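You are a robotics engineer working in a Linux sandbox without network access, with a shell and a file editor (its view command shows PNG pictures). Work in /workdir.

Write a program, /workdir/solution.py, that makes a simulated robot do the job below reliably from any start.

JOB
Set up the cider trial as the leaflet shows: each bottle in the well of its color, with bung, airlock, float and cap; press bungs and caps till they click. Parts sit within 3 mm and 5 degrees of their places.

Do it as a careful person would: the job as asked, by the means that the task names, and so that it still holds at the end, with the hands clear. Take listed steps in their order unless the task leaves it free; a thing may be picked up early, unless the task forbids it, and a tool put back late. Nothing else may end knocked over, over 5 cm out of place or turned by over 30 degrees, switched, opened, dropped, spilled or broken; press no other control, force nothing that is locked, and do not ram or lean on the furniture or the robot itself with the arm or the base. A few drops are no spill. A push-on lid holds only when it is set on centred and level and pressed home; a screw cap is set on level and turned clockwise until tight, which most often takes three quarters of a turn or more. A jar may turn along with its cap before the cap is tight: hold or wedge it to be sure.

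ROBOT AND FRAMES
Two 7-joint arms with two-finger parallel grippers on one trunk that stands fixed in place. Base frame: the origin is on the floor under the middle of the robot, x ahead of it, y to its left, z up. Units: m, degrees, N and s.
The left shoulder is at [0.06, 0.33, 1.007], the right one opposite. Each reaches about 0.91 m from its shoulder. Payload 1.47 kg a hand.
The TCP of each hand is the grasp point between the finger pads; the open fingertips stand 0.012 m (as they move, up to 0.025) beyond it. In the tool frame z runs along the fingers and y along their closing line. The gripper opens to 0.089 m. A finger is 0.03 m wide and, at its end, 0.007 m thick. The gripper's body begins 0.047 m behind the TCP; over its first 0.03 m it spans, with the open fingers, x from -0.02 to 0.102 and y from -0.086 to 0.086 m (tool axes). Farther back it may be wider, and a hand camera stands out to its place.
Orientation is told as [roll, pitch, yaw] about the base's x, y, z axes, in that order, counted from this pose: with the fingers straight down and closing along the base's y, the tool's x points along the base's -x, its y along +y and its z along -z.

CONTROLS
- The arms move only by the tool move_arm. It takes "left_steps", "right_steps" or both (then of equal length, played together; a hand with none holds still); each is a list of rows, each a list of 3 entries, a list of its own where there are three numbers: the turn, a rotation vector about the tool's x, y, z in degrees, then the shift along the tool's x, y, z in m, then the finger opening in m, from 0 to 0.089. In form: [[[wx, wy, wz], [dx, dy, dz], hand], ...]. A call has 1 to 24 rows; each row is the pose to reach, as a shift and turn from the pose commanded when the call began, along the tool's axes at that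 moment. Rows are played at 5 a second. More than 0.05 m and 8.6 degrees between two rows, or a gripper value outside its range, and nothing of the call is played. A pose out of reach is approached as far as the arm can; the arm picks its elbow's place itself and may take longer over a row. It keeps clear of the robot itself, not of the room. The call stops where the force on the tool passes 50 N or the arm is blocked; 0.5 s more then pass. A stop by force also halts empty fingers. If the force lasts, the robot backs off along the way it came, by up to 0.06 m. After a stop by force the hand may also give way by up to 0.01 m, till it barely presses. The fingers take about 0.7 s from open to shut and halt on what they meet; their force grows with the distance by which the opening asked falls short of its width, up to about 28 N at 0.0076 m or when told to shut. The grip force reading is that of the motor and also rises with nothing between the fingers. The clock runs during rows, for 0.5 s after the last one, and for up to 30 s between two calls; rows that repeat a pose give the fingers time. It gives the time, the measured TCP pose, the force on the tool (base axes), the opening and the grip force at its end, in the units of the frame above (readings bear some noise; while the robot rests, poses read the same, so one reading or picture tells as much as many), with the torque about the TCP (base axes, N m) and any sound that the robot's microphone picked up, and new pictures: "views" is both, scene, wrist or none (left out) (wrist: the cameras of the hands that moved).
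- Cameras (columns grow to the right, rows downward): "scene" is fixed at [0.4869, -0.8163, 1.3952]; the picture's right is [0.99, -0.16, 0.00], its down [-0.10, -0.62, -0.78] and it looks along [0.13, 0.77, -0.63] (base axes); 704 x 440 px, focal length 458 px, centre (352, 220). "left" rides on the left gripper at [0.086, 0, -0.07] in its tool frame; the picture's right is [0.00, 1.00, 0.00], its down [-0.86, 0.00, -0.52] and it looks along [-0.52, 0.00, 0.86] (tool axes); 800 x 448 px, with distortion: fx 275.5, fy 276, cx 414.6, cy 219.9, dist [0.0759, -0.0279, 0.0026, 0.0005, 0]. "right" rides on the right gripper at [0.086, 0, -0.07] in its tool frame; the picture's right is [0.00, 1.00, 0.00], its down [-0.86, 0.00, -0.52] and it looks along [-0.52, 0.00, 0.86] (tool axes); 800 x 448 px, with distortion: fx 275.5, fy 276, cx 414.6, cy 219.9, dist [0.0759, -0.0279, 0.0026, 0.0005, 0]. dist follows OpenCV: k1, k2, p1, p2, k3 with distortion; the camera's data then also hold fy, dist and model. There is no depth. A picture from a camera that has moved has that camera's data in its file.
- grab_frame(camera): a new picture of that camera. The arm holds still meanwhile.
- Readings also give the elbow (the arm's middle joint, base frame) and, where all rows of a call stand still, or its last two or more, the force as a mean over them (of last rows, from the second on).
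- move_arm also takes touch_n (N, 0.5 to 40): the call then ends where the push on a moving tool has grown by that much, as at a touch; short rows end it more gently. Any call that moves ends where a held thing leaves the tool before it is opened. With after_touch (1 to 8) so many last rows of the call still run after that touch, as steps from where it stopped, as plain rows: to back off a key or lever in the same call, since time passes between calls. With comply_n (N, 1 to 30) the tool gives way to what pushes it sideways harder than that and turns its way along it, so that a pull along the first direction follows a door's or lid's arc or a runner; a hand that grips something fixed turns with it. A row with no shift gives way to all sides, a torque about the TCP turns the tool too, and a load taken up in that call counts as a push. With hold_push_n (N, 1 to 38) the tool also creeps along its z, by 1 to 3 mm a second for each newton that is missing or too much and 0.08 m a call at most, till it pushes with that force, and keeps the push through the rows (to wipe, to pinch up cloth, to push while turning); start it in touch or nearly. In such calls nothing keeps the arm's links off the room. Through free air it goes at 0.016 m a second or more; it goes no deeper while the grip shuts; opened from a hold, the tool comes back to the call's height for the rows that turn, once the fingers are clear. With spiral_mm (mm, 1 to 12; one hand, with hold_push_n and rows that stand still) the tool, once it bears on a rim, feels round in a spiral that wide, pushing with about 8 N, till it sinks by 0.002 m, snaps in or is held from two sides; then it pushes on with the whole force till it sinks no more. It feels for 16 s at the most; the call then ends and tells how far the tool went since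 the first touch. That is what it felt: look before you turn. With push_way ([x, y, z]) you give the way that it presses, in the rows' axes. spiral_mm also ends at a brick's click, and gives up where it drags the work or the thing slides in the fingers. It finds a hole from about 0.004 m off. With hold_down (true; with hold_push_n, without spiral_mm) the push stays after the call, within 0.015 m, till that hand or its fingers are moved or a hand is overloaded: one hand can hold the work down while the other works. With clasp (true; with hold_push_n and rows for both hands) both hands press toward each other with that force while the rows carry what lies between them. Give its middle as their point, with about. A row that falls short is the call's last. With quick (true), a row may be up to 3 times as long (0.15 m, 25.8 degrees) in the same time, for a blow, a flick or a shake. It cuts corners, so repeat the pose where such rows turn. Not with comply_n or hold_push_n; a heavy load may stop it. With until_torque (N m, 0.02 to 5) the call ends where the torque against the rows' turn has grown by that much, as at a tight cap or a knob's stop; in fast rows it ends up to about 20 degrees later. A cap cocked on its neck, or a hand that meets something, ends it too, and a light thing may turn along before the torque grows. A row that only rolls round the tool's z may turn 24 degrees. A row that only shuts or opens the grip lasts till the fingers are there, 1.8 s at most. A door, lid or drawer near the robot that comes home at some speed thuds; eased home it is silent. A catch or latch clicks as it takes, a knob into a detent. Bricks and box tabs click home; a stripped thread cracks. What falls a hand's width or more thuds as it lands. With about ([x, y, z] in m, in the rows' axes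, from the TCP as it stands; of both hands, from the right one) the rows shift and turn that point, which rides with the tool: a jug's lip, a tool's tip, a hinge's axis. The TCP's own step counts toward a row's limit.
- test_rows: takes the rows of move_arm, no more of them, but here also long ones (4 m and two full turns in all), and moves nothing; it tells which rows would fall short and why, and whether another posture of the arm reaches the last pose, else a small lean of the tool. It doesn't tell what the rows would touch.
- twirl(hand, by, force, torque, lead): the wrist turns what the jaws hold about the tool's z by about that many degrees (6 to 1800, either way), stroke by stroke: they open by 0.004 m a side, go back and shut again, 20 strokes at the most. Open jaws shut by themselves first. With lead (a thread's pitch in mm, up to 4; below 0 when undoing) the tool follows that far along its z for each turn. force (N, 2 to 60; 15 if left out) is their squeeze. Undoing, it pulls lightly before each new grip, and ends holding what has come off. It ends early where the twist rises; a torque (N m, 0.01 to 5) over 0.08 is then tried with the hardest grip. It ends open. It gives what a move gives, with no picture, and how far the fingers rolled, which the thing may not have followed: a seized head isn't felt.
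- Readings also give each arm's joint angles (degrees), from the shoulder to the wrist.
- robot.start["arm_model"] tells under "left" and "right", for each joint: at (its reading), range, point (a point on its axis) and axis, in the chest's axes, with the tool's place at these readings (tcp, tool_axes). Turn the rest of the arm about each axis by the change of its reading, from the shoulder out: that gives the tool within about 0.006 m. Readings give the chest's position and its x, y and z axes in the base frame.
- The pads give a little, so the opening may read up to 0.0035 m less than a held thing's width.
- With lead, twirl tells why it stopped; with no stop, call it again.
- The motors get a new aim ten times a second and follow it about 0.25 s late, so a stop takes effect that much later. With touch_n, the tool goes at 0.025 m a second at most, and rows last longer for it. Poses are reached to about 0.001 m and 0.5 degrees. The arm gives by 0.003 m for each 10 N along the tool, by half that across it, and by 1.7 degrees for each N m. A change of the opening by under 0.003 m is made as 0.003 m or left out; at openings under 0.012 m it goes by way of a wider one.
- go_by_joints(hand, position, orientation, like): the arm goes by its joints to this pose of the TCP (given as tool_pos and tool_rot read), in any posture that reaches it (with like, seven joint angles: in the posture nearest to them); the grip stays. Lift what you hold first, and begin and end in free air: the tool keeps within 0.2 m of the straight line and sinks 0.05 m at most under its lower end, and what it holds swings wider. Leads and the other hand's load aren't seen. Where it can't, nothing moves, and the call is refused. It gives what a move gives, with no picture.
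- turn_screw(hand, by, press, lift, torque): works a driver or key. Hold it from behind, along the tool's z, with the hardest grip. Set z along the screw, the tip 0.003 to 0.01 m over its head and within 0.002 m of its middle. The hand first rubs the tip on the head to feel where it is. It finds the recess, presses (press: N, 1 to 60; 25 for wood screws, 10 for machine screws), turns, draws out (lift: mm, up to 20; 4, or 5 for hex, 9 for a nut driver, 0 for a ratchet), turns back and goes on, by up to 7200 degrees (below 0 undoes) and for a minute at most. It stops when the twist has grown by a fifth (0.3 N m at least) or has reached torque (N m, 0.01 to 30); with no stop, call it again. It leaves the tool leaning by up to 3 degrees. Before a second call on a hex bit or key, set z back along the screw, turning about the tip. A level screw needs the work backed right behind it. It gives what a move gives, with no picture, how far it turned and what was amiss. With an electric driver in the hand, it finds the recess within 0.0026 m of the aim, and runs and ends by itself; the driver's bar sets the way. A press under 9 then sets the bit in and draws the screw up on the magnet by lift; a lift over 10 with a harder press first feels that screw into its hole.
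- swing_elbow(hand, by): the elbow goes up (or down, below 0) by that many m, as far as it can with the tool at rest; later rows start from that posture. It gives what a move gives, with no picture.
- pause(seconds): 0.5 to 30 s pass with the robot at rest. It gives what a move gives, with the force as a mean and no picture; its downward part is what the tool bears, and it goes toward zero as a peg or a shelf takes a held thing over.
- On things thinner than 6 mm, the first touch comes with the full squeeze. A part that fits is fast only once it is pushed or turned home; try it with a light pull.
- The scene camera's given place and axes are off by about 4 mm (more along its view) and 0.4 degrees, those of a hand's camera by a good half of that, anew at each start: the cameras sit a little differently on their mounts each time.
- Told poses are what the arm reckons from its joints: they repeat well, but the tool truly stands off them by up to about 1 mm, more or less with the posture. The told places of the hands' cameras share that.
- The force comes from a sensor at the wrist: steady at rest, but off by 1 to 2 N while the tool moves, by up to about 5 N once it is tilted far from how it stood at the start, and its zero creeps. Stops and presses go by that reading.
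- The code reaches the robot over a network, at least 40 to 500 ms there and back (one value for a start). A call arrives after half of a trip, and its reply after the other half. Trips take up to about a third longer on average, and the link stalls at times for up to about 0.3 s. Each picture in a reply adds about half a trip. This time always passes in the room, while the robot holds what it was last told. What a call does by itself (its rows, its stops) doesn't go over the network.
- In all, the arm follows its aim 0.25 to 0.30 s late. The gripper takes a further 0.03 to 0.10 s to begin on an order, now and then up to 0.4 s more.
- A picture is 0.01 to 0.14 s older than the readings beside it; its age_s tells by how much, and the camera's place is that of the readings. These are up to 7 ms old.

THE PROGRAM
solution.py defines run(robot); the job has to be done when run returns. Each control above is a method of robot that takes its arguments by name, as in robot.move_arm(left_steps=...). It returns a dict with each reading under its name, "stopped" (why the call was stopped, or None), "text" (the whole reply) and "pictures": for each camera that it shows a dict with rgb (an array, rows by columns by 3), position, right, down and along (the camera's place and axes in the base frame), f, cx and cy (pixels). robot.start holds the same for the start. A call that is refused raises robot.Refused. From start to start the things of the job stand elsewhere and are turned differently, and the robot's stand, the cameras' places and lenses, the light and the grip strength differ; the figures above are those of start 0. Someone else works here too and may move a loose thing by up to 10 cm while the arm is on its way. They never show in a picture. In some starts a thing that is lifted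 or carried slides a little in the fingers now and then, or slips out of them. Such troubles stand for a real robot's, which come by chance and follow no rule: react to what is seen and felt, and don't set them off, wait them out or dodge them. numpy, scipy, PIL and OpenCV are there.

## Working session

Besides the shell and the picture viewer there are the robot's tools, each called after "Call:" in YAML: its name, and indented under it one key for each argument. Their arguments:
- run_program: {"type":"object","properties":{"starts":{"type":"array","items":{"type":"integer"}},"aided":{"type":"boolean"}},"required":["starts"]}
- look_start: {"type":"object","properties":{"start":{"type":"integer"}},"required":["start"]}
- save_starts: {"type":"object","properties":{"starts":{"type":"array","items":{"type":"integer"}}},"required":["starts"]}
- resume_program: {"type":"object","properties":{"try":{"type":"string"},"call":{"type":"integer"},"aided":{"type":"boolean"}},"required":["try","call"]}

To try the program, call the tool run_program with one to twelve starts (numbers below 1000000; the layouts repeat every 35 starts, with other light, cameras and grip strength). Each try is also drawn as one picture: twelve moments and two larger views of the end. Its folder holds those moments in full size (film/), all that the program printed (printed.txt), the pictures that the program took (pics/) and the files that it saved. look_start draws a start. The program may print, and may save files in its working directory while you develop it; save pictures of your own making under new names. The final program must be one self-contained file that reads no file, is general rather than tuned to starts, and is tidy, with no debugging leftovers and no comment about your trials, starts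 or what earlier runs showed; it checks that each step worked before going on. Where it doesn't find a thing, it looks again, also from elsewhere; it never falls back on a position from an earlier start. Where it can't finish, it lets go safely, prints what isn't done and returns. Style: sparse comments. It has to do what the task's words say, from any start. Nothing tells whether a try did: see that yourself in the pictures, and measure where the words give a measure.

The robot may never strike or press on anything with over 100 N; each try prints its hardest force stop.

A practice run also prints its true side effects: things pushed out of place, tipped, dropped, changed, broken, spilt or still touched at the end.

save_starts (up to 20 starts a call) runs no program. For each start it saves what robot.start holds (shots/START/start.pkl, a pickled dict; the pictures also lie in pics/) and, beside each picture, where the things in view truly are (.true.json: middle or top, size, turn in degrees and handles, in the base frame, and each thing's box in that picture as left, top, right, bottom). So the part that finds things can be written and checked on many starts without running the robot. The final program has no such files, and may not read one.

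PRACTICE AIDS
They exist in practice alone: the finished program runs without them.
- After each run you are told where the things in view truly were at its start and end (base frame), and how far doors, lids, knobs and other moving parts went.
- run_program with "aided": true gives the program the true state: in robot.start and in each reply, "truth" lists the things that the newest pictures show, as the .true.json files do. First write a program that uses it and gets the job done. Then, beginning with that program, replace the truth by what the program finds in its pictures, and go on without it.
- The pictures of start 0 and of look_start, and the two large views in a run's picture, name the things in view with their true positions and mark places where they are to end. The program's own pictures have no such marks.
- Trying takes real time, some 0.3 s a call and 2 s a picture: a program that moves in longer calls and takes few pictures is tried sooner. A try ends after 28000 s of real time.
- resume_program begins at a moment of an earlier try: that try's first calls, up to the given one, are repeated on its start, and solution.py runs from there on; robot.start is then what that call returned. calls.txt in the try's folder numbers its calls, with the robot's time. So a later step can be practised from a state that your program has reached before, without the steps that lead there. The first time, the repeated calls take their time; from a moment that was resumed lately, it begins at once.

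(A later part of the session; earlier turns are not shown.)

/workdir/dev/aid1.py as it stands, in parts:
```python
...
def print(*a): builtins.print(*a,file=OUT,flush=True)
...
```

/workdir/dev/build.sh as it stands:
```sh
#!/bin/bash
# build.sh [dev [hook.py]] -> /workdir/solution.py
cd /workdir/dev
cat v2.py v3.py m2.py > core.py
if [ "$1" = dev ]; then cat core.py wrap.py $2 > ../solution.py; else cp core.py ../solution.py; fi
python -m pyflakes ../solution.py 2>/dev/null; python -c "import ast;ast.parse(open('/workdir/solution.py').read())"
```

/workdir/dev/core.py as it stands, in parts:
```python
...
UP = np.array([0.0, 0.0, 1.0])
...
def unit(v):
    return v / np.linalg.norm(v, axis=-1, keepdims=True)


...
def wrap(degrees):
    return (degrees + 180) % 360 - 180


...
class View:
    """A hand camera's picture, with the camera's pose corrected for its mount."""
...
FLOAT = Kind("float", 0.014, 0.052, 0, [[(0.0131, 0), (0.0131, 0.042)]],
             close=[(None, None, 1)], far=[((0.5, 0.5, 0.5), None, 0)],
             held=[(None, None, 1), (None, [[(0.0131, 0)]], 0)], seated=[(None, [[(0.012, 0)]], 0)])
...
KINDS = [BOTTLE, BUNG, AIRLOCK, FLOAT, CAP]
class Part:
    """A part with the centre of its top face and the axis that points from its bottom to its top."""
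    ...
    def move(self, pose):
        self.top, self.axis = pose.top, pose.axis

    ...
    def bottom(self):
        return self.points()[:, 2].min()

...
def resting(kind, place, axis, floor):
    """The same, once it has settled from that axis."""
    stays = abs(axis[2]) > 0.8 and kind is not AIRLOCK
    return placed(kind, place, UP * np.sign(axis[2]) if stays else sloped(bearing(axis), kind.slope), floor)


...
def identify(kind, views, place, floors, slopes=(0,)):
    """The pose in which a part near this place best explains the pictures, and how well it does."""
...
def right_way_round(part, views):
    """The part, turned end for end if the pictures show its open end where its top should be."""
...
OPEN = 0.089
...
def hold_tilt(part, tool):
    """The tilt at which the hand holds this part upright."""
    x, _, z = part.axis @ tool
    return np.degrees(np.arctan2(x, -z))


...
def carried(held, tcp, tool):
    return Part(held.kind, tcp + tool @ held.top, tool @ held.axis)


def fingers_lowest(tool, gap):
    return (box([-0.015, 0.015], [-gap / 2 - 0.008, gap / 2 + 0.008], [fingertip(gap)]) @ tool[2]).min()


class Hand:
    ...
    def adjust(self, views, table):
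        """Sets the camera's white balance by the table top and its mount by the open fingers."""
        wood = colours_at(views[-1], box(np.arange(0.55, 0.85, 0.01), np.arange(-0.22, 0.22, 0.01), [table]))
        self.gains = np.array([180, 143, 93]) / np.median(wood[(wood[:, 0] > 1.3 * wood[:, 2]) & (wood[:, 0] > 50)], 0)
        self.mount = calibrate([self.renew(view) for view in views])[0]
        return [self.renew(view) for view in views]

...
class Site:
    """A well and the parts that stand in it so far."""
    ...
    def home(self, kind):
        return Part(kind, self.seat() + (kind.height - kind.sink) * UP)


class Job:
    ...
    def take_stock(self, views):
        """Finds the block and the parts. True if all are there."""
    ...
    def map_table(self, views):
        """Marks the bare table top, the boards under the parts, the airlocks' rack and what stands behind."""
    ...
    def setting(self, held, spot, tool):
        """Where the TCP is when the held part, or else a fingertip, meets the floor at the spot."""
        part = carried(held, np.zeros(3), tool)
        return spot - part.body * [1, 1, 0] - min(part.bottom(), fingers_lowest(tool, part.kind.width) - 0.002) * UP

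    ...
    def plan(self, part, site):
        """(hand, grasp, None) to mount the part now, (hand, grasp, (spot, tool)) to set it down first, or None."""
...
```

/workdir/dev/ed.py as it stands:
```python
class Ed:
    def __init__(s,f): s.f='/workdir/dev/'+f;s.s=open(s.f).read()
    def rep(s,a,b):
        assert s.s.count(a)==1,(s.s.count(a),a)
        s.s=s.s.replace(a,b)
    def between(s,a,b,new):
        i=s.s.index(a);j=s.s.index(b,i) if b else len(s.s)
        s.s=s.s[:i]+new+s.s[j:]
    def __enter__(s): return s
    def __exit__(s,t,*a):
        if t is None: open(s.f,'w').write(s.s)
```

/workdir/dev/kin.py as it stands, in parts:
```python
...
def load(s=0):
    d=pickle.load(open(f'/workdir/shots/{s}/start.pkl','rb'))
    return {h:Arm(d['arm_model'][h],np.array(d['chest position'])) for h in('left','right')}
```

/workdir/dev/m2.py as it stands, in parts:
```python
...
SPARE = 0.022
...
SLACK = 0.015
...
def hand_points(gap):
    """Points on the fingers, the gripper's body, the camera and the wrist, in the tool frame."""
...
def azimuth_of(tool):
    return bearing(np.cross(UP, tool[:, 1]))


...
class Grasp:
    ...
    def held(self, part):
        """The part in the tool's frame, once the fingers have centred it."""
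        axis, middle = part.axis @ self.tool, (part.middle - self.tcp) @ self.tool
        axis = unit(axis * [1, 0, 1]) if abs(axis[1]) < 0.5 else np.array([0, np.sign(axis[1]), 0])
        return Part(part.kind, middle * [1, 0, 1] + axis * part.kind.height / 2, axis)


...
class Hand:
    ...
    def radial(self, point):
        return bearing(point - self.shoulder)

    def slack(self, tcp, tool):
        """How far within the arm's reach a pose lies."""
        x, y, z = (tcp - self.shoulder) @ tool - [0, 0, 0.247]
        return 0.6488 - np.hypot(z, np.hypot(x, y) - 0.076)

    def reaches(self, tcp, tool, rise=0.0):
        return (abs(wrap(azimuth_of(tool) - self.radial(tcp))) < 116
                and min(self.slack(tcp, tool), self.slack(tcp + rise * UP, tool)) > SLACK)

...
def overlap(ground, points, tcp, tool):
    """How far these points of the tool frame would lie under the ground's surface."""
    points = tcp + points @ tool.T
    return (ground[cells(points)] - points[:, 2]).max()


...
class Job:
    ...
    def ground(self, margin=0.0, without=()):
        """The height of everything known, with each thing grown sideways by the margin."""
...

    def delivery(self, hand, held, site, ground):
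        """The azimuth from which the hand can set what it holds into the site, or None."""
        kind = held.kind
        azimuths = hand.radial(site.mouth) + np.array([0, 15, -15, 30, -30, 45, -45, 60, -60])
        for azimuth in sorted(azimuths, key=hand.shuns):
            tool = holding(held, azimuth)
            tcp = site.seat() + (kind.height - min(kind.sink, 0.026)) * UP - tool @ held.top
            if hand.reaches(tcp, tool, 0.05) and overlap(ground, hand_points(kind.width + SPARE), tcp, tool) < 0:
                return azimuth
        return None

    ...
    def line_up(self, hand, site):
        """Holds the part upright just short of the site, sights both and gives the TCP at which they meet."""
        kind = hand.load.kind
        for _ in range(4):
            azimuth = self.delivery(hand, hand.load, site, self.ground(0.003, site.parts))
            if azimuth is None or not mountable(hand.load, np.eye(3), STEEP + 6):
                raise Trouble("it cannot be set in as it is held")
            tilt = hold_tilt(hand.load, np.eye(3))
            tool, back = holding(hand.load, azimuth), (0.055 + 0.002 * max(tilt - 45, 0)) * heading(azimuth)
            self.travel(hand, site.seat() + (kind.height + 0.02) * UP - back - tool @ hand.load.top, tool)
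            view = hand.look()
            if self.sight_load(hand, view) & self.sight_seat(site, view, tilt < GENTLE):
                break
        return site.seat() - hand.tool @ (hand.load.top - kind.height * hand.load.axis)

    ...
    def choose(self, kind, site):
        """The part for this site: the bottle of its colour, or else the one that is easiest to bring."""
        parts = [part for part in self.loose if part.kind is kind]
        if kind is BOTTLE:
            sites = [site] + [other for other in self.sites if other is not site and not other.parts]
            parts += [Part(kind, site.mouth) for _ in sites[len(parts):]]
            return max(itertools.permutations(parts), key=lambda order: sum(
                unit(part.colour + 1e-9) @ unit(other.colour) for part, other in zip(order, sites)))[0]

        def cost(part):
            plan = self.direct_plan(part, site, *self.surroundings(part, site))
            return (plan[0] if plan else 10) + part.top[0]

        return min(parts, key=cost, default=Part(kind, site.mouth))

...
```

```bash
cd /workdir/dev; cp m2.py m2_042.py; python3 - <<'E'
from ed import Ed
with Ed('m2.py') as e:
    e.rep('''    def reaches(self, tcp, tool, rise=0.0):
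        return (abs(wrap(azimuth_of(tool) - self.radial(tcp))) < 116
                and min(self.slack(tcp, tool), self.slack(tcp + rise * UP, tool)) > SLACK)''',
'''    def reaches(self, tcp, tool, rise=0.0, slack=SLACK):
        return (abs(wrap(azimuth_of(tool) - self.radial(tcp))) < 116
                and min(self.slack(tcp, tool), self.slack(tcp + rise * UP, tool)) > slack)''')
    e.rep('''    def delivery(self, hand, held, site, ground):''','''    def delivery(self, hand, held, site, ground, slack=SLACK):''')
    e.rep('''        kind = held.kind
        azimuths = hand.radial(site.mouth)''','''        kind, points = held.kind, hand_points(held.kind.width + SPARE)
        azimuths = hand.radial(site.mouth)''')
    e.rep('''            if hand.reaches(tcp, tool, 0.05) and overlap(ground, hand_points(kind.width + SPARE), tcp, tool) < 0:''',
'''            if hand.reaches(tcp, tool, 0.05, slack) and overlap(ground, points, tcp, tool) < 0:''')
    e.rep('''self.delivery(hand, hand.load, site, self.ground(0.003, site.parts))''','''self.delivery(hand, hand.load, site, self.ground(0.003, site.parts), 0.7 * SLACK)''')
    e.rep('''unit(part.colour + 1e-9) @ unit(other.colour) for part, other in zip(order, sites)))[0]''',
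'''part.colour @ unit(other.colour) / (np.linalg.norm(part.colour) + 1e-9)
                for part, other in zip(order, sites)))[0]''')
E
diff m2_042.py m2.py; cat ../runs/042_start311/printed.txt; ls ../runs/042_start311/pics | grep png | wc -l; tail -3 ../runs/042_start311/calls.txt; for r in ../runs/042_*; do echo $r $(tail -1 $r/calls.txt); done
```

```text
151c151
<     def reaches(self, tcp, tool, rise=0.0):
---
>     def reaches(self, tcp, tool, rise=0.0, slack=SLACK):
153c153
<                 and min(self.slack(tcp, tool), self.slack(tcp + rise * UP, tool)) > SLACK)
---
>                 and min(self.slack(tcp, tool), self.slack(tcp + rise * UP, tool)) > slack)
565c565
<     def delivery(self, hand, held, site, ground):
---
>     def delivery(self, hand, held, site, ground, slack=SLACK):
567c567
<         kind = held.kind
---
>         kind, points = held.kind, hand_points(held.kind.width + SPARE)
572c572
<             if hand.reaches(tcp, tool, 0.05) and overlap(ground, hand_points(kind.width + SPARE), tcp, tool) < 0:
---
>             if hand.reaches(tcp, tool, 0.05, slack) and overlap(ground, points, tcp, tool) < 0:
768c768
<             azimuth = self.delivery(hand, hand.load, site, self.ground(0.003, site.parts))
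---
>             azimuth = self.delivery(hand, hand.load, site, self.ground(0.003, site.parts), 0.7 * SLACK)
911c911,912
<                 unit(part.colour + 1e-9) @ unit(other.colour) for part, other in zip(order, sites)))[0]
---
>                 part.colour @ unit(other.colour) / (np.linalg.norm(part.colour) + 1e-9)
>                 for part, other in zip(order, sites)))[0]
The float: it slipped out of the fingers.
The float: it slipped out of the fingers.
The float: it is not where it was.
The float: it is not where it was.
The float: it is not where it was.
The float: it is not where it was.
The float: it is not where it was.
The float: it slipped out of the fingers.
The cap: it is not where it was.
204
691 1290.8 s move_arm
692 1296.3 s move_arm
693 1297.5 s move_arm
../runs/042_start300 425 786.5 s move_arm
../runs/042_start301 413 793.6 s move_arm
../runs/042_start302 333 828.3 s move_arm
../runs/042_start303 454 848.6 s move_arm
../runs/042_start304 408 818.8 s move_arm
../runs/042_start305 407 930.3 s move_arm
../runs/042_start306 425 763.1 s move_arm
../runs/042_start307 451 864.6 s move_arm
../runs/042_start308 403 905.6 s move_arm
../runs/042_start309 462 988.4 s move_arm
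../runs/042_start310 415 775.7 s move_arm
../runs/042_start311 693 1297.5 s move_arm
```

View /workdir/runs/042_start311/film.png

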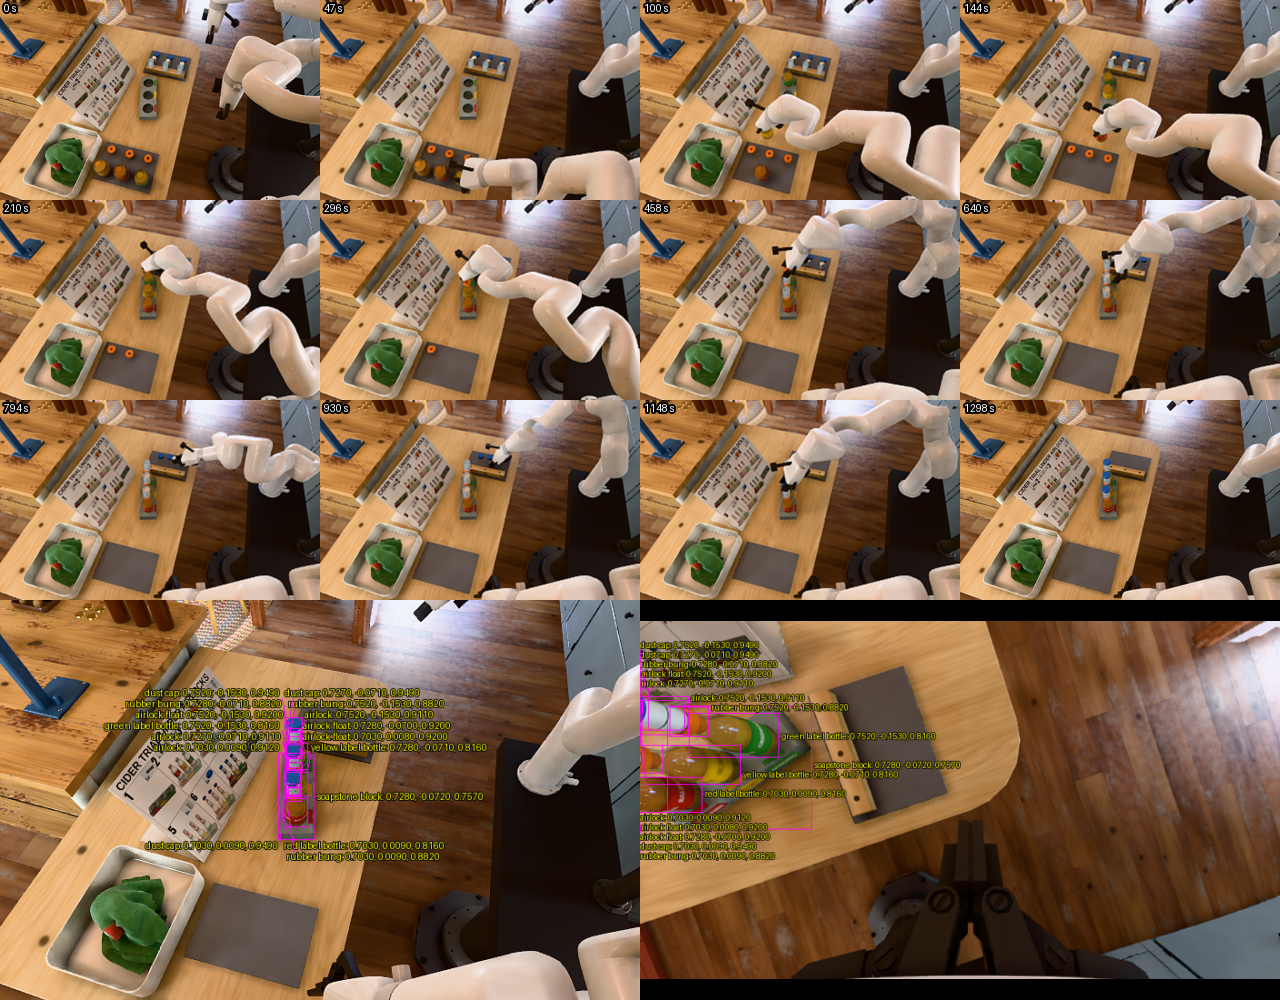

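```bash
cd /workdir/runs/042_start311; python3 - <<'E'
import json,glob,os
for f in sorted(glob.glob('pics/*.json'))[3:]:
    d=json.load(open(f));n=int(os.path.basename(f)[:3])
    if n>300: print(os.path.basename(f)[:5],[round(x,2) for x in d['position']],end=' | ')
E
cat ../../dev/mont.py
```

```text
301_r [0.63, -0.35, 0.93] | 303_r [0.63, -0.35, 0.91] | 308_r [0.62, -0.29, 1.06] | 311_r [0.62, -0.15, 1.06] | 313_r [0.55, -0.21, 0.94] | 315_r [0.63, -0.1, 0.94] | 317_r [0.67, -0.27, 0.94] | 319_r [0.67, -0.29, 0.92] | 321_r [0.58, -0.1, 0.89] | 327_l [0.63, -0.19, 0.93] | 329_l [0.62, -0.17, 0.91] | 331_l [0.61, -0.17, 0.88] | 340_l [0.59, 0.18, 0.95] | 342_l [0.63, 0.16, 0.92] | 344_l [0.63, 0.17, 0.9] | 347_l [0.69, 0.02, 1.13] | 353_l [0.69, -0.01, 1.09] | 355_l [0.71, 0.03, 1.09] | 360_r [0.68, -0.34, 0.96] | 362_r [0.72, -0.35, 0.93] | 364_r [0.72, -0.35, 0.91] | 368_r [0.71, -0.08, 1.13] | 376_r [0.73, -0.1, 1.09] | 379_r [0.72, -0.05, 1.09] | 381_r [0.77, -0.35, 0.96] | 383_r [0.81, -0.35, 0.93] | 385_r [0.81, -0.35, 0.91] | 390_r [0.76, -0.39, 1.06] | 392_r [0.76, -0.25, 1.06] | 394_r [0.7, -0.36, 0.94] | 396_r [0.81, -0.27, 0.94] | 398_r [0.8, -0.45, 0.94] | 401_r [0.67, -0.37, 0.92] | 403_r [0.89, -0.35, 0.9] | 405_r [0.78, -0.36, 0.95] | 407_r [0.82, -0.36, 0.92] | 409_r [0.82, -0.36, 0.89] | 416_r [0.64, -0.35, 0.95] | 418_r [0.7, -0.41, 0.88] | 420_r [0.7, -0.41, 0.85] | 429_r [0.64, -0.35, 0.96] | 432_r [0.62, -0.42, 1.06] | 434_r [0.62, -0.28, 1.06] | 436_r [0.57, -0.35, 0.95] | 438_r [0.68, -0.27, 0.95] | 440_r [0.67, -0.44, 0.95] | 443_r [0.76, -0.36, 0.92] | 445_r [0.55, -0.35, 0.9] | 447_r [0.65, -0.35, 0.95] | 449_r [0.69, -0.35, 0.92] | 451_r [0.69, -0.35, 0.88] | 458_r [0.64, -0.35, 0.95] | 460_r [0.7, -0.41, 0.88] | 462_r [0.7, -0.41, 0.85] |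 471_r [0.64, -0.35, 0.96] | 476_r [0.62, -0.42, 1.06] | 478_r [0.62, -0.28, 1.06] | 480_r [0.57, -0.35, 0.95] | 482_r [0.68, -0.27, 0.95] | 484_r [0.67, -0.44, 0.95] | 486_r [0.76, -0.36, 0.92] | 489_r [0.55, -0.35, 0.9] | 491_r [0.65, -0.35, 0.94] | 493_r [0.69, -0.35, 0.92] | 495_r [0.69, -0.35, 0.88] | 502_r [0.64, -0.35, 0.95] | 504_r [0.7, -0.41, 0.88] | 506_r [0.64, -0.35, 0.95] | 508_r [0.7, -0.41, 0.88] | 510_r [0.7, -0.41, 0.85] | 519_r [0.64, -0.35, 0.96] | 522_r [0.62, -0.42, 1.06] | 524_r [0.62, -0.28, 1.06] | 526_r [0.57, -0.35, 0.95] | 528_r [0.68, -0.26, 0.95] | 530_r [0.67, -0.44, 0.95] | 532_r [0.55, -0.35, 0.9] | 534_r [0.76, -0.35, 0.92] | 536_r [0.65, -0.35, 0.95] | 538_r [0.69, -0.35, 0.92] | 540_r [0.69, -0.35, 0.88] | 548_r [0.64, -0.35, 0.95] | 550_r [0.7, -0.41, 0.88] | 552_r [0.64, -0.35, 0.95] | 554_r [0.7, -0.41, 0.88] | 556_r [0.7, -0.41, 0.84] | 564_r [0.64, -0.35, 0.96] | 570_r [0.64, -0.35, 0.96] | 573_r [0.62, -0.42, 1.06] | 575_r [0.62, -0.28, 1.06] | 577_r [0.57, -0.35, 0.95] | 579_r [0.68, -0.27, 0.95] | 581_r [0.67, -0.44, 0.95] | 583_r [0.76, -0.36, 0.92] | 585_r [0.55, -0.35, 0.9] | 587_r [0.65, -0.35, 0.95] | 589_r [0.69, -0.35, 0.92] | 591_r [0.69, -0.35, 0.88] | 599_r [0.64, -0.35, 0.94] | 601_r [0.7, -0.41, 0.88] | 603_r [0.64, -0.35, 0.95] | 605_r [0.7, -0.41, 0.88] | 607_r [0.7, -0.41, 0.85] | 612_r [0.64, -0.42, 1.06] | 614_r [0.64, -0.28, 1.06] | 616_r [0.56, -0.35, 0.95] | 618_r [0.67, -0.26, 0.95] | 620_r [0.66, -0.44, 0.95] | 622_r [0.73, -0.41, 0.9] | 624_r [0.55, -0.29, 0.9] | 627_r [0.64, -0.35, 0.95] | 629_r [0.75, -0.43, 0.84] | 631_r [0.75, -0.42, 0.81] | 635_r [0.63, -0.19, 1.13] | 641_r [0.76, -0.18, 1.09] | 643_r [0.75, -0.13, 1.09] | 645_r [0.59, -0.41, 0.93] | 647_r [0.63, -0.42, 0.9] | 649_r [0.63, -0.42, 0.88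] | 654_r [0.69, 0.0, 1.11] | 663_r [0.71, -0.01, 1.11] | 665_r [0.69, 0.03, 1.11] | 676_r [0.68, -0.41, 0.93] | 678_r [0.72, -0.42, 0.91] | 680_r [0.72, -0.42, 0.88] | 684_r [0.71, -0.08, 1.11] | 692_r [0.73, -0.1, 1.11] | 695_r [0.72, -0.05, 1.11] | 710_r [0.77, -0.41, 0.93] | 713_r [0.73, -0.48, 1.06] | 715_r [0.73, -0.34, 1.06] | 717_r [0.67, -0.39, 0.93] | 719_r [0.78, -0.32, 0.93] | 721_r [0.76, -0.49, 0.93] | 723_r [0.75, -0.4, 0.93] | 725_r [0.78, -0.41, 0.9] | 727_r [0.78, -0.41, 0.88] | 731_r [0.74, -0.16, 1.11] | 740_r [0.76, -0.18, 1.11] | 742_r [0.75, -0.13, 1.11] | import cv2,sys,numpy as np
# mont.py out cols scale [x0,y0,x1,y1|-] files...   (hand pictures are turned upright)
out,cols,sc,crop=sys.argv[1],int(sys.argv[2]),float(sys.argv[3]),sys.argv[4]
ims=[]
for f in sys.argv[5:]:
    im=cv2.imread(f)
    if crop not in '-r':
        x0,y0,x1,y1=map(int,crop.split(','));im=im[y0:y1,x0:x1]
    if crop=='r': im=im[::-1,::-1]
    im=cv2.resize(im,None,fx=sc,fy=sc,interpolation=cv2.INTER_CUBIC if sc>1 else cv2.INTER_AREA)
    cv2.putText(im,f.split('/')[-1][:-4],(3,12),0,0.45,(255,255,255),1)
    ims.append(im)
h=max(i.shape[0] for i in ims);w=max(i.shape[1] for i in ims)
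ims=[np.pad(i,((0,h-i.shape[0]),(0,w-i.shape[1]),(0,0))) for i in ims]
while len(ims)%cols: ims.append(np.zeros_like(ims[0]))
cv2.imwrite(out,np.vstack([np.hstack(ims[i:i+cols]) for i in range(0,len(ims),cols)]))
```

```bash
cd /workdir/runs/042_start311/pics; python3 ../../../dev/mont.py /workdir/pics/a.png 3 0.6 r 409_right.png 416_right.png 418_right.png 420_right.png 429_right.png 438_right.png 447_right.png 451_right.png 458_right.png 462_right.png 471_right.png 482_right.png
```

```text
(no output)
```

View /workdir/pics/a.png

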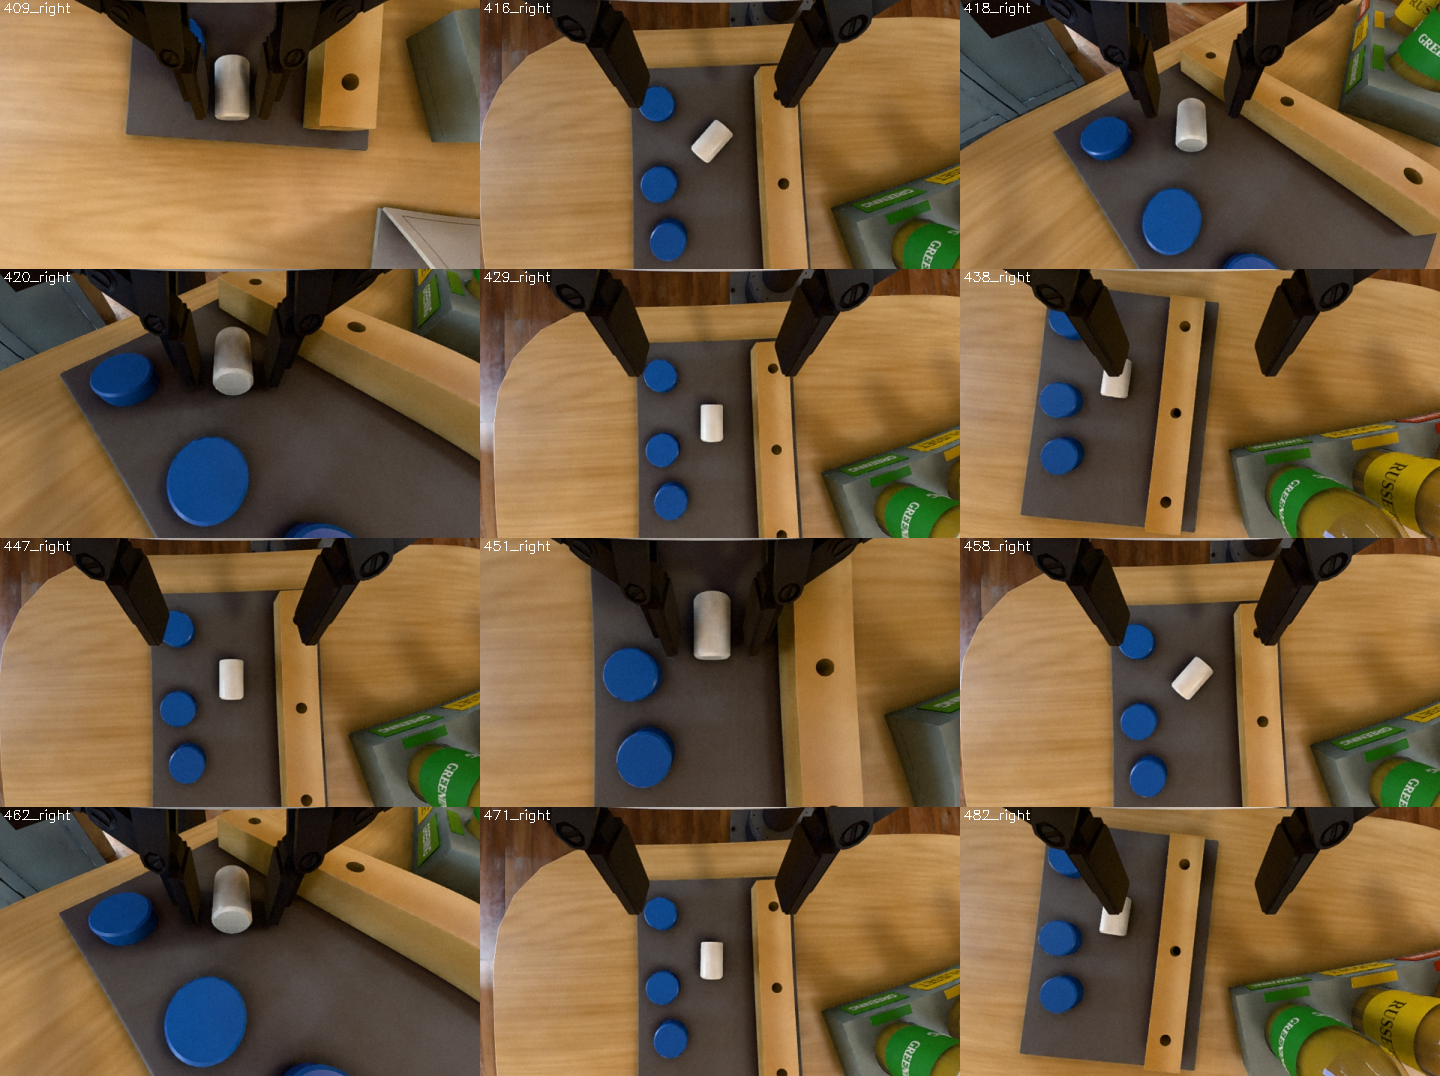

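```bash
cd /workdir/dev; for f in t56.py t57.py t58.py t59.py x2.py; do echo "## $f"; head -30 $f | cut -c1-220; done; cat v3.py; cat ../runs/042_start311/pics/420_right.json
```

```text
## t56.py
from t51 import *
import core
def way_of(J,part,variant):
    ground, top = J.ground(without=[part]), part.summit()
    room = depth_inside((J.floors[0] | J.floors[1]) & (ground < J.table + BOARD + 0.004))
    if variant==0: ease=room
    else:
        ease=np.float32(np.minimum(room,.06)*(GRID[...,0]<.76))
        for _ in range(50): ease=np.maximum(ease,widen(ease,STEP)-.0005)*(room>.008)
        ease=ease+room*(.3 if variant==1 else 1)
    return max(map(heading, range(0, 360, 15)), key=lambda way: ease[cells(top + np.outer([0.01,0.02, 0.04], way))].sum())
def trial(a):
    core.AWKWARD[:]=[(0,0)]
    J,part,site,mode=scene(*a);kind=part.kind
    if J.plan(part,site): return None
    s='%s %s %s %s'%(kind.name,mode,part.middle,part.axis);t0=part.top;res=[]
    for variant in (0,1,2):
        part.top=t0;out='more';ground=J.ground(without=[part]);ws=[]
        for n in range(4):
            way=way_of(J,part,variant);top=part.summit();ok=None;ws.append(int(bearing(way)))
            for hand in J.hands:
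              for off in (0, 30, -30, 60, -60, 90, -90):
                pose = J.pressing(hand, top - 0.004 * way, off)
                if pose and overlap(ground, hand_points(0.0), pose[0] - 0.002 * UP, pose[1]) < 0: ok=off;break
            if ok is None: out='noroom';break
            along=way@part.axis*part.axis if not standing(part) else way
            step=.002*(along+.55*(way-along))*[1,1,0]
            for _ in range(17):
                P=part.points()+step;P0=part.points()
                if (ground[cells(P)]-P[:,2]).max()>max(.002,(ground[cells(P0)]-P0[:,2]).max()): break
## t57.py
from lg import *
import re
for r in sorted(glob.glob('/workdir/runs/'+sys.argv[1])):
    G=pickle.load(open(r+'/log.pkl','rb'));print(r[-11:]);i=0
    while i<len(G):
        if G[i]['tag'].startswith('drag'):
            kind=G[i]['tag'].split()[1];j=i
            while j<len(G) and G[j]['tag'].startswith('drag'): j+=1
            hand=max(('left','right'),key=lambda h:np.linalg.norm(np.array(G[j-1][h+'_tool_pos'])-G[j-2][h+'_tool_pos']))
            p0,p1=np.array(G[j-3][hand+'_tool_pos']),np.array(G[j-2][hand+'_tool_pos'])
            def at(k,step):
                while 0<=k<len(G):
                    T=[t for t in (G[k]['truth'] or []) if t['name'].endswith(NAME[kind]) and apart(np.array(t['centre']),p0)<.12 and t['centre'][2]<.8]
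                    if T and G[k]['call']=='grab_frame': return min(T,key=lambda t:apart(np.array(t['centre']),p0))
                    k+=step
            a,b=at(i-1,-1),at(j,1)
            print(' #%d'%i,kind,a['centre'],a['tilt'],'hand',(1000*(p1-p0)).round(),'F',G[j-3][hand+'_contact_force'],G[j-2][hand+'_contact_force'],'part',(1000*(np.array(b['centre'])-a['centre'])).round() if b else None
            i=j
        else: i+=1
## t58.py
from ev2 import *
r='/workdir/runs/040_start64'
D=[d for d in load(r) if d['tag'].startswith('examine') and 2297<d['read']['time_s']<2311][:3]
V=[view(d) for d in D]
print([t for t in things(D[0],'float')])
for ax,z in ((UP,.790),(-UP,.748)):
    g=Part(FLOAT,[.7433,-.3543,z],ax)
    p,q=measure(g,V,FLOAT.fallen,0.004,0.005,0.15); print(p.top,p.axis,q,filled(p,V),[filled(p,[v]) for v in V])
cv2.imwrite('/tmp/a.png',np.hstack([crop(v,g.middle,110,2) for v in V])[...,::-1])
print(V[0].rgb[tuple(V[0].project(g.middle).astype(int)[::-1])])
print(hollowness(p,V),hollowness(p.flipped(),V))
## t59.py
from t18 import *
r=runs('040_start63')[0]
J=fresh(r,3);part=[p for p in J.loose if p.kind is FLOAT][0]
J.loose=[p for p in J.loose if p.kind is not FLOAT]+[part]
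part.move(Part(FLOAT,[0.7252,-0.1708,0.7535],unit(np.array([.26,.96,0]))))
p=J.plan(part,J.sites[0]);print(p and (p[0].name,vars(p[1])))
## x2.py


def run(robot):
    spy = Spy(robot); job = Job(spy); hand = job.hands[0]
    hand.mount, hand.gains = np.array([0.00028, 0.00127, -0.0032, -9e-05, -7e-05, -0.00354]), np.array([0.9569, 0.8897, 0.8478])
    T = robot.grab_frame(camera='scene')['truth']
    b = [t for t in T if 'block' in t['name']][0]
    job.fixed[:] = 0.74
    job.block = np.array([*b['centre'][:2], 0.775, np.radians(b['yaw'] + 90 * (b['size'][0] < b['size'][1]))])
    job.sites = [Site(np.zeros(2), None) for _ in range(3)]; job.move_block(job.block)
    job.floors = [(GRID[..., 0] > .6) & (GRID[..., 0] < .8) & (abs(GRID[..., 1] - .1) < .1), GRID[..., 0] < 0]
    site = max(job.sites, key=lambda s: s.mouth[1])
    for s in job.sites:
        if s is not site: s.parts.append(s.home(BOTTLE))
    p = Part(BOTTLE, np.array([.7, 0, .9])); hand.load = Grasp(p, 0, 30, SPARE).held(p)
    hand.gap, hand.width = 0.0, float(hand.read('finger_gap'))
    try:
        job.insert(hand, p, site)
        print('seated', job.seated(p, site))
    except Trouble as e: print('trouble', e)
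    builtins.print(open('out.txt').read())


def standing(part):
    return abs(part.axis[2]) > 0.8


def sloped(azimuth, slope):
    return heading(azimuth) * np.cos(np.radians(slope)) + UP * np.sin(np.radians(slope))


def placed(kind, place, axis, floor):
    """A part with this axis that touches the floor, with its body over the place."""
    part = Part(kind, np.zeros(3), axis)
    return Part(kind, np.r_[(place - part.body)[:2], floor - part.bottom()], axis)


def resting(kind, place, axis, floor):
    """The same, once it has settled from that axis."""
    stays = abs(axis[2]) > 0.8 and kind is not AIRLOCK
    return placed(kind, place, UP * np.sign(axis[2]) if stays else sloped(bearing(axis), kind.slope), floor)


def spun(part, by):
    """The part, turned about the vertical through its body."""
    spin = turn(np.radians(by) * UP)
    return Part(part.kind, part.body + spin @ (part.top - part.body), spin @ part.axis)


def filled(part, views):
    """The share of a part's silhouette that has its colour, with an allowance for the dark inside of a float."""
    points = np.concatenate([part.body + share * (part.pieces()[0] - part.body) for share in (0.4, 0.6, 0.8)])
    values = [[0.0]]
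    for view in views:
        uv = view.project(points)
        values.append(sample(view.shows(part.kind.name), uv)[view.inside(uv)])
    dark = part.kind is FLOAT and max(hollowness(end, views) for end in (part, part.flipped())) > 0.4
    return float(np.concatenate(values).mean()) + 0.3 * dark


def plain(part, views):
    """True if the middle of the part's top shows nothing but one colour."""
    points = part.top + rings(*((radius, 0) for radius in np.arange(0.001, 0.01, 0.002)))
    return all(np.linalg.norm(sample(view.edges(None), view.project(points)).std(0)) < 0.13 for view in views)


def hollowness(part, views):
    """How much the top face looks like an open end, a light rim round a dim inside: above 0 if it does."""
    radius, axes, values = part.kind.width / 2, lean(part.axis), []
    for view in views:
        if angle(part.axis, unit(view.eye - part.top)) < 64:
            uv = [view.project(part.top + rings((radius - inset, 0)) @ axes.T) for inset in (0.001, 0.0016, 0.0042)]
            outer, inner, inside = (np.log(sample(view.rgb, ring).sum(1) + 20) for ring in uv)
            values += list((np.maximum(outer, inner) - inside)[view.inside(uv[0])])
    return np.median(values) - 0.16 if len(values) > 20 else 0.0


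def identify(kind, views, place, floors, slopes=(0,)):
    """The pose in which a part near this place best explains the pictures, and how well it does."""
    axes = [UP] + [-UP] * (kind is BUNG)
    azimuths = {BOTTLE: [], FLOAT: range(0, 180, 15), CAP: range(0, 180, 20)}.get(kind, range(0, 360, 20))
    axes += [sloped(azimuth, kind.slope + slope) for azimuth in azimuths for slope in slopes]
    parts = [placed(kind, place, axis, floor) for axis in axes for floor in floors]
    for search, spins, keep in ((0.016, [0], 10), (0.008, [0, -7, 7, 180], 4), (0, [0], 1)):
        fits = [measure(spun(part, by), views, kind.fallen, search, 0.005, 0.001 if kind is BOTTLE else 0.15)
                for part in parts for by in spins]
        scored = [(quality * ramp(filled(part, views), 0.1, 0.55), part) for part, quality in fits]
        scored.sort(key=lambda s: -s[0])
        parts = [part for _, part in scored[:keep]]
    score, part = scored[0]
    if standing(part):
        axis = UP * np.sign(part.axis[2])
        level, quality = measure(Part(kind, part.middle + axis * kind.height / 2, axis), views, kind.fallen, 0.003)
        part = level if quality > score - 0.2 else part
    return part, score


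def right_way_round(part, views):
    """The part, turned end for end if the pictures show its open end where its top should be."""
    if part.kind in (FLOAT, CAP):
        top, bottom = (hollowness(end, views) for end in (part, part.flipped()))
        if top > bottom:
            return part.flipped()
    return part
{"position": [0.7026, -0.4143, 0.8459], "right": [-0.6954, -0.7186, 0.0011], "down": [-0.6135, 0.5943, 0.52], "along": [-0.3743, 0.361, -0.8541], "f": 275.5, "cx": 414.6, "cy": 219.9, "fy": 276.0, "dist": [0.0759, -0.0279, 0.0026, 0.0005, 0], "model": "radial", "age_s": 0.124}
```

```bash
cd /workdir/dev; sed -n 272,428p v2.py; grep -n "" ../runs/042_start311/calls.txt | sed -n 385,412p | tr '\n' ';'
```

```text
        seen = view.inside(uv - 2 * normals) & view.inside(uv + 2 * normals)
        return points[seen], normals[seen]

    return image, trace, locate


class Kind:
    """A kind of part. Its shape is given in convex pieces, each as (radius, depth below the top) pairs.

    grip is how far the fingers reach down it, sink how far it goes into its seat and slope the angle of its
    axis when it lies. A sight names a mix of colours, the pieces whose edges show in it, and whether these
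    hide each other (1), are seen through each other (-1) or neither (0).
    """

    def __init__(self, name, grip, sink, slope, shape, close, far=None, held=None, fallen=None, seated=None):
        self.name, self.grip, self.sink, self.slope = name, grip, sink, slope
        self.width, self.height = 2 * shape[0][0][0], shape[-1][-1][1]
        self.shape = [rings(*piece) for piece in shape]
        self.close, self.far, self.held, self.fallen, self.seated = (
            [(mix, [rings(*piece) for piece in pieces or shape], solid) for mix, pieces, solid in sights or close]
            for sights in (close, far, held, fallen, seated))


MOUTH = ((1, 0.5, 0), [[(0.0121, 0.002)], [(0.0121, 0.021)]], -1)
GLASS = (None, [[(0.017, 0), (0.017, 0.008)], [(0.025, 0.04), (0.029, 0.058), (0.029, 0.103)]], 1)
BOTTLE = Kind("bottle", 0.022, 0.026, 0,
              [[(0.017, 0), (0.017, 0.04)], [(0.025, 0.04), (0.029, 0.058), (0.029, 0.135)]],
              close=[MOUTH], far=[(None, [[(0.025, 0.043), (0.029, 0.062), (0.029, 0.103)]], 0)],
              held=[MOUTH, GLASS], fallen=[MOUTH, GLASS])
BUNG = Kind("bung", 0.011, 0.016, 25, [[(0.018, 0), (0.018, 0.012)], [(0.0135, 0.012), (0.0104, 0.028)]],
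            close=[((1, 0, -0.6), None, 1)])
CUP, RIM = [(0.0167, 0), (0.0167, 0.05)], [(0.0167, 0)]
AIRLOCK = Kind("airlock", 0.030, 0.024, 0, [[(0.0167, 0), (0.0167, 0.055)], [(0.0045, 0.055), (0.004, 0.079)]],
               close=[((-0.2, 0, 1.5), [RIM], 0)],
               far=[((-0.5, 0, 1.5), [CUP], 0), ((-0.2, 0, 1.5), [RIM], 0)],
               held=[((-0.2, 0, 1.5), [CUP], 0), ((-0.2, 0, 1.5), [RIM, [(0.0162, 0.053)]], 0)],
               fallen=[(None, None, 1)])
FLOAT = Kind("float", 0.014, 0.052, 0, [[(0.0131, 0), (0.0131, 0.042)]],
             close=[(None, None, 1)], far=[((0.5, 0.5, 0.5), None, 0)],
             held=[(None, None, 1), (None, [[(0.0131, 0)]], 0)], seated=[(None, [[(0.012, 0)]], 0)])
CAP = Kind("cap", 0.0095, 0.008, 0, [[(0.0193, 0), (0.0193, 0.012)]], close=[((-1, 0, 1), None, 1)])
KINDS = [BOTTLE, BUNG, AIRLOCK, FLOAT, CAP]


class Part:
    """A part with the centre of its top face and the axis that points from its bottom to its top."""

    def __init__(self, kind, top, axis=UP):
        self.kind, self.top, self.axis, self.colour = kind, np.array(top), axis, np.zeros(2)

    @property
    def middle(self):
        return self.top - self.axis * self.kind.height / 2

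    @property
    def body(self):
        """The middle of the piece by which the part is held."""
        return self.top + self.axis * self.kind.shape[0][-1, 2] / 2

    def flipped(self):
        return Part(self.kind, self.top - self.axis * self.kind.height, -self.axis)

    def move(self, pose):
        self.top, self.axis = pose.top, pose.axis

    def pieces(self):
        return [self.top + piece @ lean(self.axis).T for piece in self.kind.shape]

    def points(self):
        return np.concatenate(self.pieces())

    def bottom(self):
        return self.points()[:, 2].min()

    def summit(self):
        return np.r_[self.middle[:2], self.points()[:, 2].max()]


def measure(part, views, sights, search=0.006, rise=0.003, swing=0.001):
    """The part's pose fitted to the pictures, and how well it fits. rise and swing tell how unsure it was."""
    axes = lean(part.axis)

    def pose(x):
        turned = axes @ turn([x[3], x[4], 0])
        return part.middle + x[:3] + turned[:, 2] * part.kind.height / 2, turned

    x, quality = fit([part_sight(view, view.edges(mix), pieces, solid, pose)
                      for view in views for mix, pieces, solid in sights],
                     np.zeros(5), [0.003, 0.003, rise, swing, swing], search)
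    top, turned = pose(x)
    return Part(part.kind, top, turned[:, 2]), quality


def measure_held(part, view, pivot, roll, slide):
    """The same for a part between the fingers, where it can slide, pivot and be squashed; a bottle can also roll."""
    kind, ahead = part.kind, unit(np.cross(view.tool[:, 1], part.axis))
    axes = np.column_stack([ahead, np.cross(part.axis, ahead), part.axis])
    squash = min(view.gap / kind.width - 1, 0) if kind is BUNG else 0.0

    def pose(x):
        turned = axes @ turn([x[5] * (kind is BOTTLE), x[3], 0])
        top = part.top + axes @ x[[0, 2, 1]] + (turned[:, 2] - part.axis) * kind.grip * 0.7
        return top, turned * [1, 1 + x[4], 1]

    x, quality = fit([part_sight(view, view.edges(mix), pieces, solid, pose) for mix, pieces, solid in kind.held],
                     [0, -slide / 1000, 0, np.radians(pivot), squash, np.radians(roll)],
                     [0.002, 0.001, 0.001, 0.03, 0.005 - squash / 8, 0.02], 0.005)
    top, turned = pose(x)
    return Part(kind, top, turned[:, 2]), quality


def find_held(part, view):
    """The best of such fits from several guesses, with those nearer to the expected pose preferred."""
    pivots = (0, -4, 4, -8, 8, -12, 12, -18, 18, -26, 26, -36, 36, -50, 50)
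    rolls = (0, -4, 4, -8, 8) if part.kind is BOTTLE else (0,)
    slides = range(0, int(1000 * part.kind.grip) - 6, 5)
    best, found = -1, None
    for guess in sorted(box(pivots, rolls, slides), key=np.linalg.norm):
        penalty = 0.05 * np.linalg.norm(guess) ** 0.4
        if best < 1 - penalty:
            pose, quality = measure_held(part, view, *guess)
            if quality - penalty > best:
                best, found = quality - penalty, (pose, quality)
    return found


STEP = 0.003


def grid(step):
    xs, ys = np.arange(0.45, 0.99, step), np.arange(-0.78, 0.78, step)
    return np.stack(np.meshgrid(xs, ys, [0.0], indexing="ij"), -1)[:, :, 0]


GRID = grid(STEP)


def layer(view, what, z):
    """A picture's likeness to the named thing over the grid at height z, and which cells it shows."""
    uv = view.project(GRID + np.multiply.outer(z, UP))
    return sample(view.shows(what), uv), np.float32(view.inside(uv))


def disc(radius):
    r = np.arange(-np.ceil(radius / STEP), np.ceil(radius / STEP) + 1) * STEP
    return np.float32(ramp(np.hypot(r[:, None], r), radius + STEP / 2, radius - STEP / 2))


def peaks(score, cells, spacing, count):
    found = []
    while len(found) < count and score.max() > 0.15:
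        best = cells[np.unravel_index(score.argmax(), score.shape)]
        found.append((float(score.max()), best))
        score = score * (apart(cells, best) > spacing)
    return found


385:385 736.7 s move_arm;386:386 736.7 s grab_frame;387:387 740.9 s move_arm;388:388 741.0 s grab_frame;389:389 743.6 s move_arm;390:390 743.7 s grab_frame;391:391 746.9 s move_arm;392:392 747.0 s grab_frame;393:393 752.4 s move_arm;394:394 752.5 s grab_frame;395:395 755.9 s move_arm;396:396 756.0 s grab_frame;397:397 759.6 s move_arm;398:398 759.7 s grab_frame;399:399 761.3 s move_arm;400:400 761.4 s grab_frame;401:401 764.0 s move_arm;402:402 764.0 s grab_frame;403:403 765.7 s move_arm;404:404 769.3 s move_arm;405:405 772.1 s move_arm;406:406 773.5 s move_arm;407:407 775.3 s move_arm;408:408 780.5 s move_arm;409:409 780.6 s grab_frame;410:410 783.8 s move_arm;411:411 783.9 s grab_frame;412:412 786.4 s move_arm;
```

```bash
cd /workdir/dev; ./build.sh; cp final_042.py ../solution.py; cat > fv.py <<'E'
"""views and a Job rebuilt from the pictures of a final-build run"""
from core import *
import json,glob,os,pickle,sys
from PIL import Image
np.set_printoptions(precision=4,suppress=True,linewidth=200)
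def pic(f):
    d=json.load(open(f));d['rgb']=np.array(Image.open(f[:-4]+'png').convert('RGB'));return d
def pose(d):
    s,c=np.sin(np.arctan2(.52,.855)),np.cos(np.arctan2(.52,.855))
    y,dn,al=(np.array(d[k]) for k in('right','down','along'));x=unit(-c*dn-s*al);z=np.cross(x,y)
    return np.array(d['position'])-.086*x+.07*z,np.column_stack([x,y,z])
def files(r): return [f for f in sorted(glob.glob('/workdir/runs/%s/pics/*.json'%r)) if not os.path.basename(f).startswith('000')]
def V(J,f,gap=OPEN):
    d=pic(f);h=J.hands['right' in os.path.basename(f)];return View(d,*pose(d),gap,h.mount,h.gains)
def P(J,r,n,gap=OPEN): return V(J,glob.glob('/workdir/runs/%s/pics/%03d_*.json'%(r,n))[0],gap)
class R: start={'chest position':[0,0,1.007],**{h+k:v for h in('left','right') for k,v in(('_tool_pos',[.5,0,1]),('_tool_rot',[0,0,0]))}}
def job(r):
    fn='/tmp/fv_%s.pkl'%r;J=Job(R)
    if not os.path.exists(fn):
        F=files(r);views=[]
        for h,fs in((J.hands[1],F[:3]),(J.hands[0],F[3:6])): views+=h.adjust([V(J,f) for f in fs],J.table)
        print('stock',J.take_stock(views));J.map_table(views)
        pickle.dump(dict(block=J.block,table=J.table,fixed=J.fixed,floors=J.floors,loose=[(p.kind.name,p.top) for p in J.loose],mouths=[s.mouth for s in J.sites],cal=[(h.mount,h.gains) for h in J.hands]),open(fn,'wb'))
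    d=pickle.load(open(fn,'rb'));J.block,J.table,J.fixed,J.floors=d['block'],d['table'],d['fixed'],d['floors']
    K={k.name:k for k in KINDS};J.loose=[Part(K[k],t) for k,t in d['loose']];J.sites=[Site(None,m) for m in d['mouths']]
    for h,c in zip(J.hands,d['cal']): h.mount,h.gains=c
    return J
def stage(J,level):
    for kind in KINDS[:level]:
        J.loose=[p for p in J.loose if p.kind is not kind]
        for s in J.sites: s.parts.append(s.home(kind))
    return J
E
cat > t61.py <<'E'
from fv import *
r='042_start311';J=stage(job(r),3);J.active=J.hands[1]
J.loose=[p for p in J.loose if p.kind is not FLOAT]
site=min(J.sites,key=lambda s:s.mouth[1])
for s in J.sites:
    if s is not site: s.parts.append(s.home(FLOAT))
for n in(409,416,418,420,429,447,451):
    v=P(J,r,n);print(n,v.tcp,'az %.0f tilt %.0f'%(azimuth_of(v.tool),np.degrees(np.arctan2(v.tool[2,0],-v.tool[2,2]))))
vs=[P(J,r,n) for n in(436,438,440,443,445)]
p,s=identify(FLOAT,vs[:3],np.array([.66,-.35,.76]),[.748]);p=right_way_round(p,vs);print(p.middle,p.axis,s)
J.loose.append(p)
for _ in range(4):
    h,g,stop=J.plan(p,site);print(h.name,'az %.0f tilt %d spare %.3f w %.3f'%(g.azimuth,g.tilt,g.spare,g.width),'hold',hold_tilt(p,g.tool))
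    if not stop: break
    ax=stop[1]@g.held(p).axis;print('  to',stop[0],'az %.0f tilt %.0f'%(azimuth_of(stop[1]),np.degrees(np.arctan2(stop[1][2,0],-stop[1][2,2]))),'axis',ax)
    tcp=J.setting(g.held(p),*stop);c=carried(g.held(p),tcp,stop[1]);print('  part bottom',c.bottom(),'finger',tcp[2]+fingers_lowest(stop[1],g.width),'held',g.held(p).middle)
    p.move(resting(FLOAT,stop[0],ax,stop[0][2]))
E
python3 t61.py
```

```text
stock True
409 [ 0.7794 -0.3605  0.7846] az 4 tilt 30
416 [ 0.5995 -0.3503  0.8419] az -2 tilt 30
418 [ 0.6398 -0.3523  0.8133] az -44 tilt 0
420 [ 0.6407 -0.3545  0.7759] az -44 tilt -0
429 [ 0.5988 -0.3499  0.8572] az -2 tilt 30
447 [ 0.613  -0.35    0.8421] az -2 tilt 30
451 [ 0.6502 -0.3518  0.7786] az -2 tilt 30
[ 0.6532 -0.3515  0.7619] [ 0.9995 -0.0295 -0.0088] 0.8009708523750305
right az -2 tilt 30 spare 0.022 w 0.026 hold 120.50237195571391
  to [ 0.639  -0.351   0.7481] az -44 tilt 30 axis [ 0.7184 -0.6956 -0.0088]
  part bottom 0.7480783462524413 finger 0.7505823527321991 held [-0.0071  0.      0.017 ]
right az -44 tilt 0 spare 0.022 w 0.026 hold 90.0
  to [ 0.639  -0.351   0.7481] az -2 tilt 60 axis [ 0.4997 -0.0181  0.866 ]
  part bottom 0.7480783462524413 finger 0.758333027576772 held [-0.0044  0.      0.0142]
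right az -2 tilt 30 spare 0.022 w 0.026 hold 29.999999999999996
```

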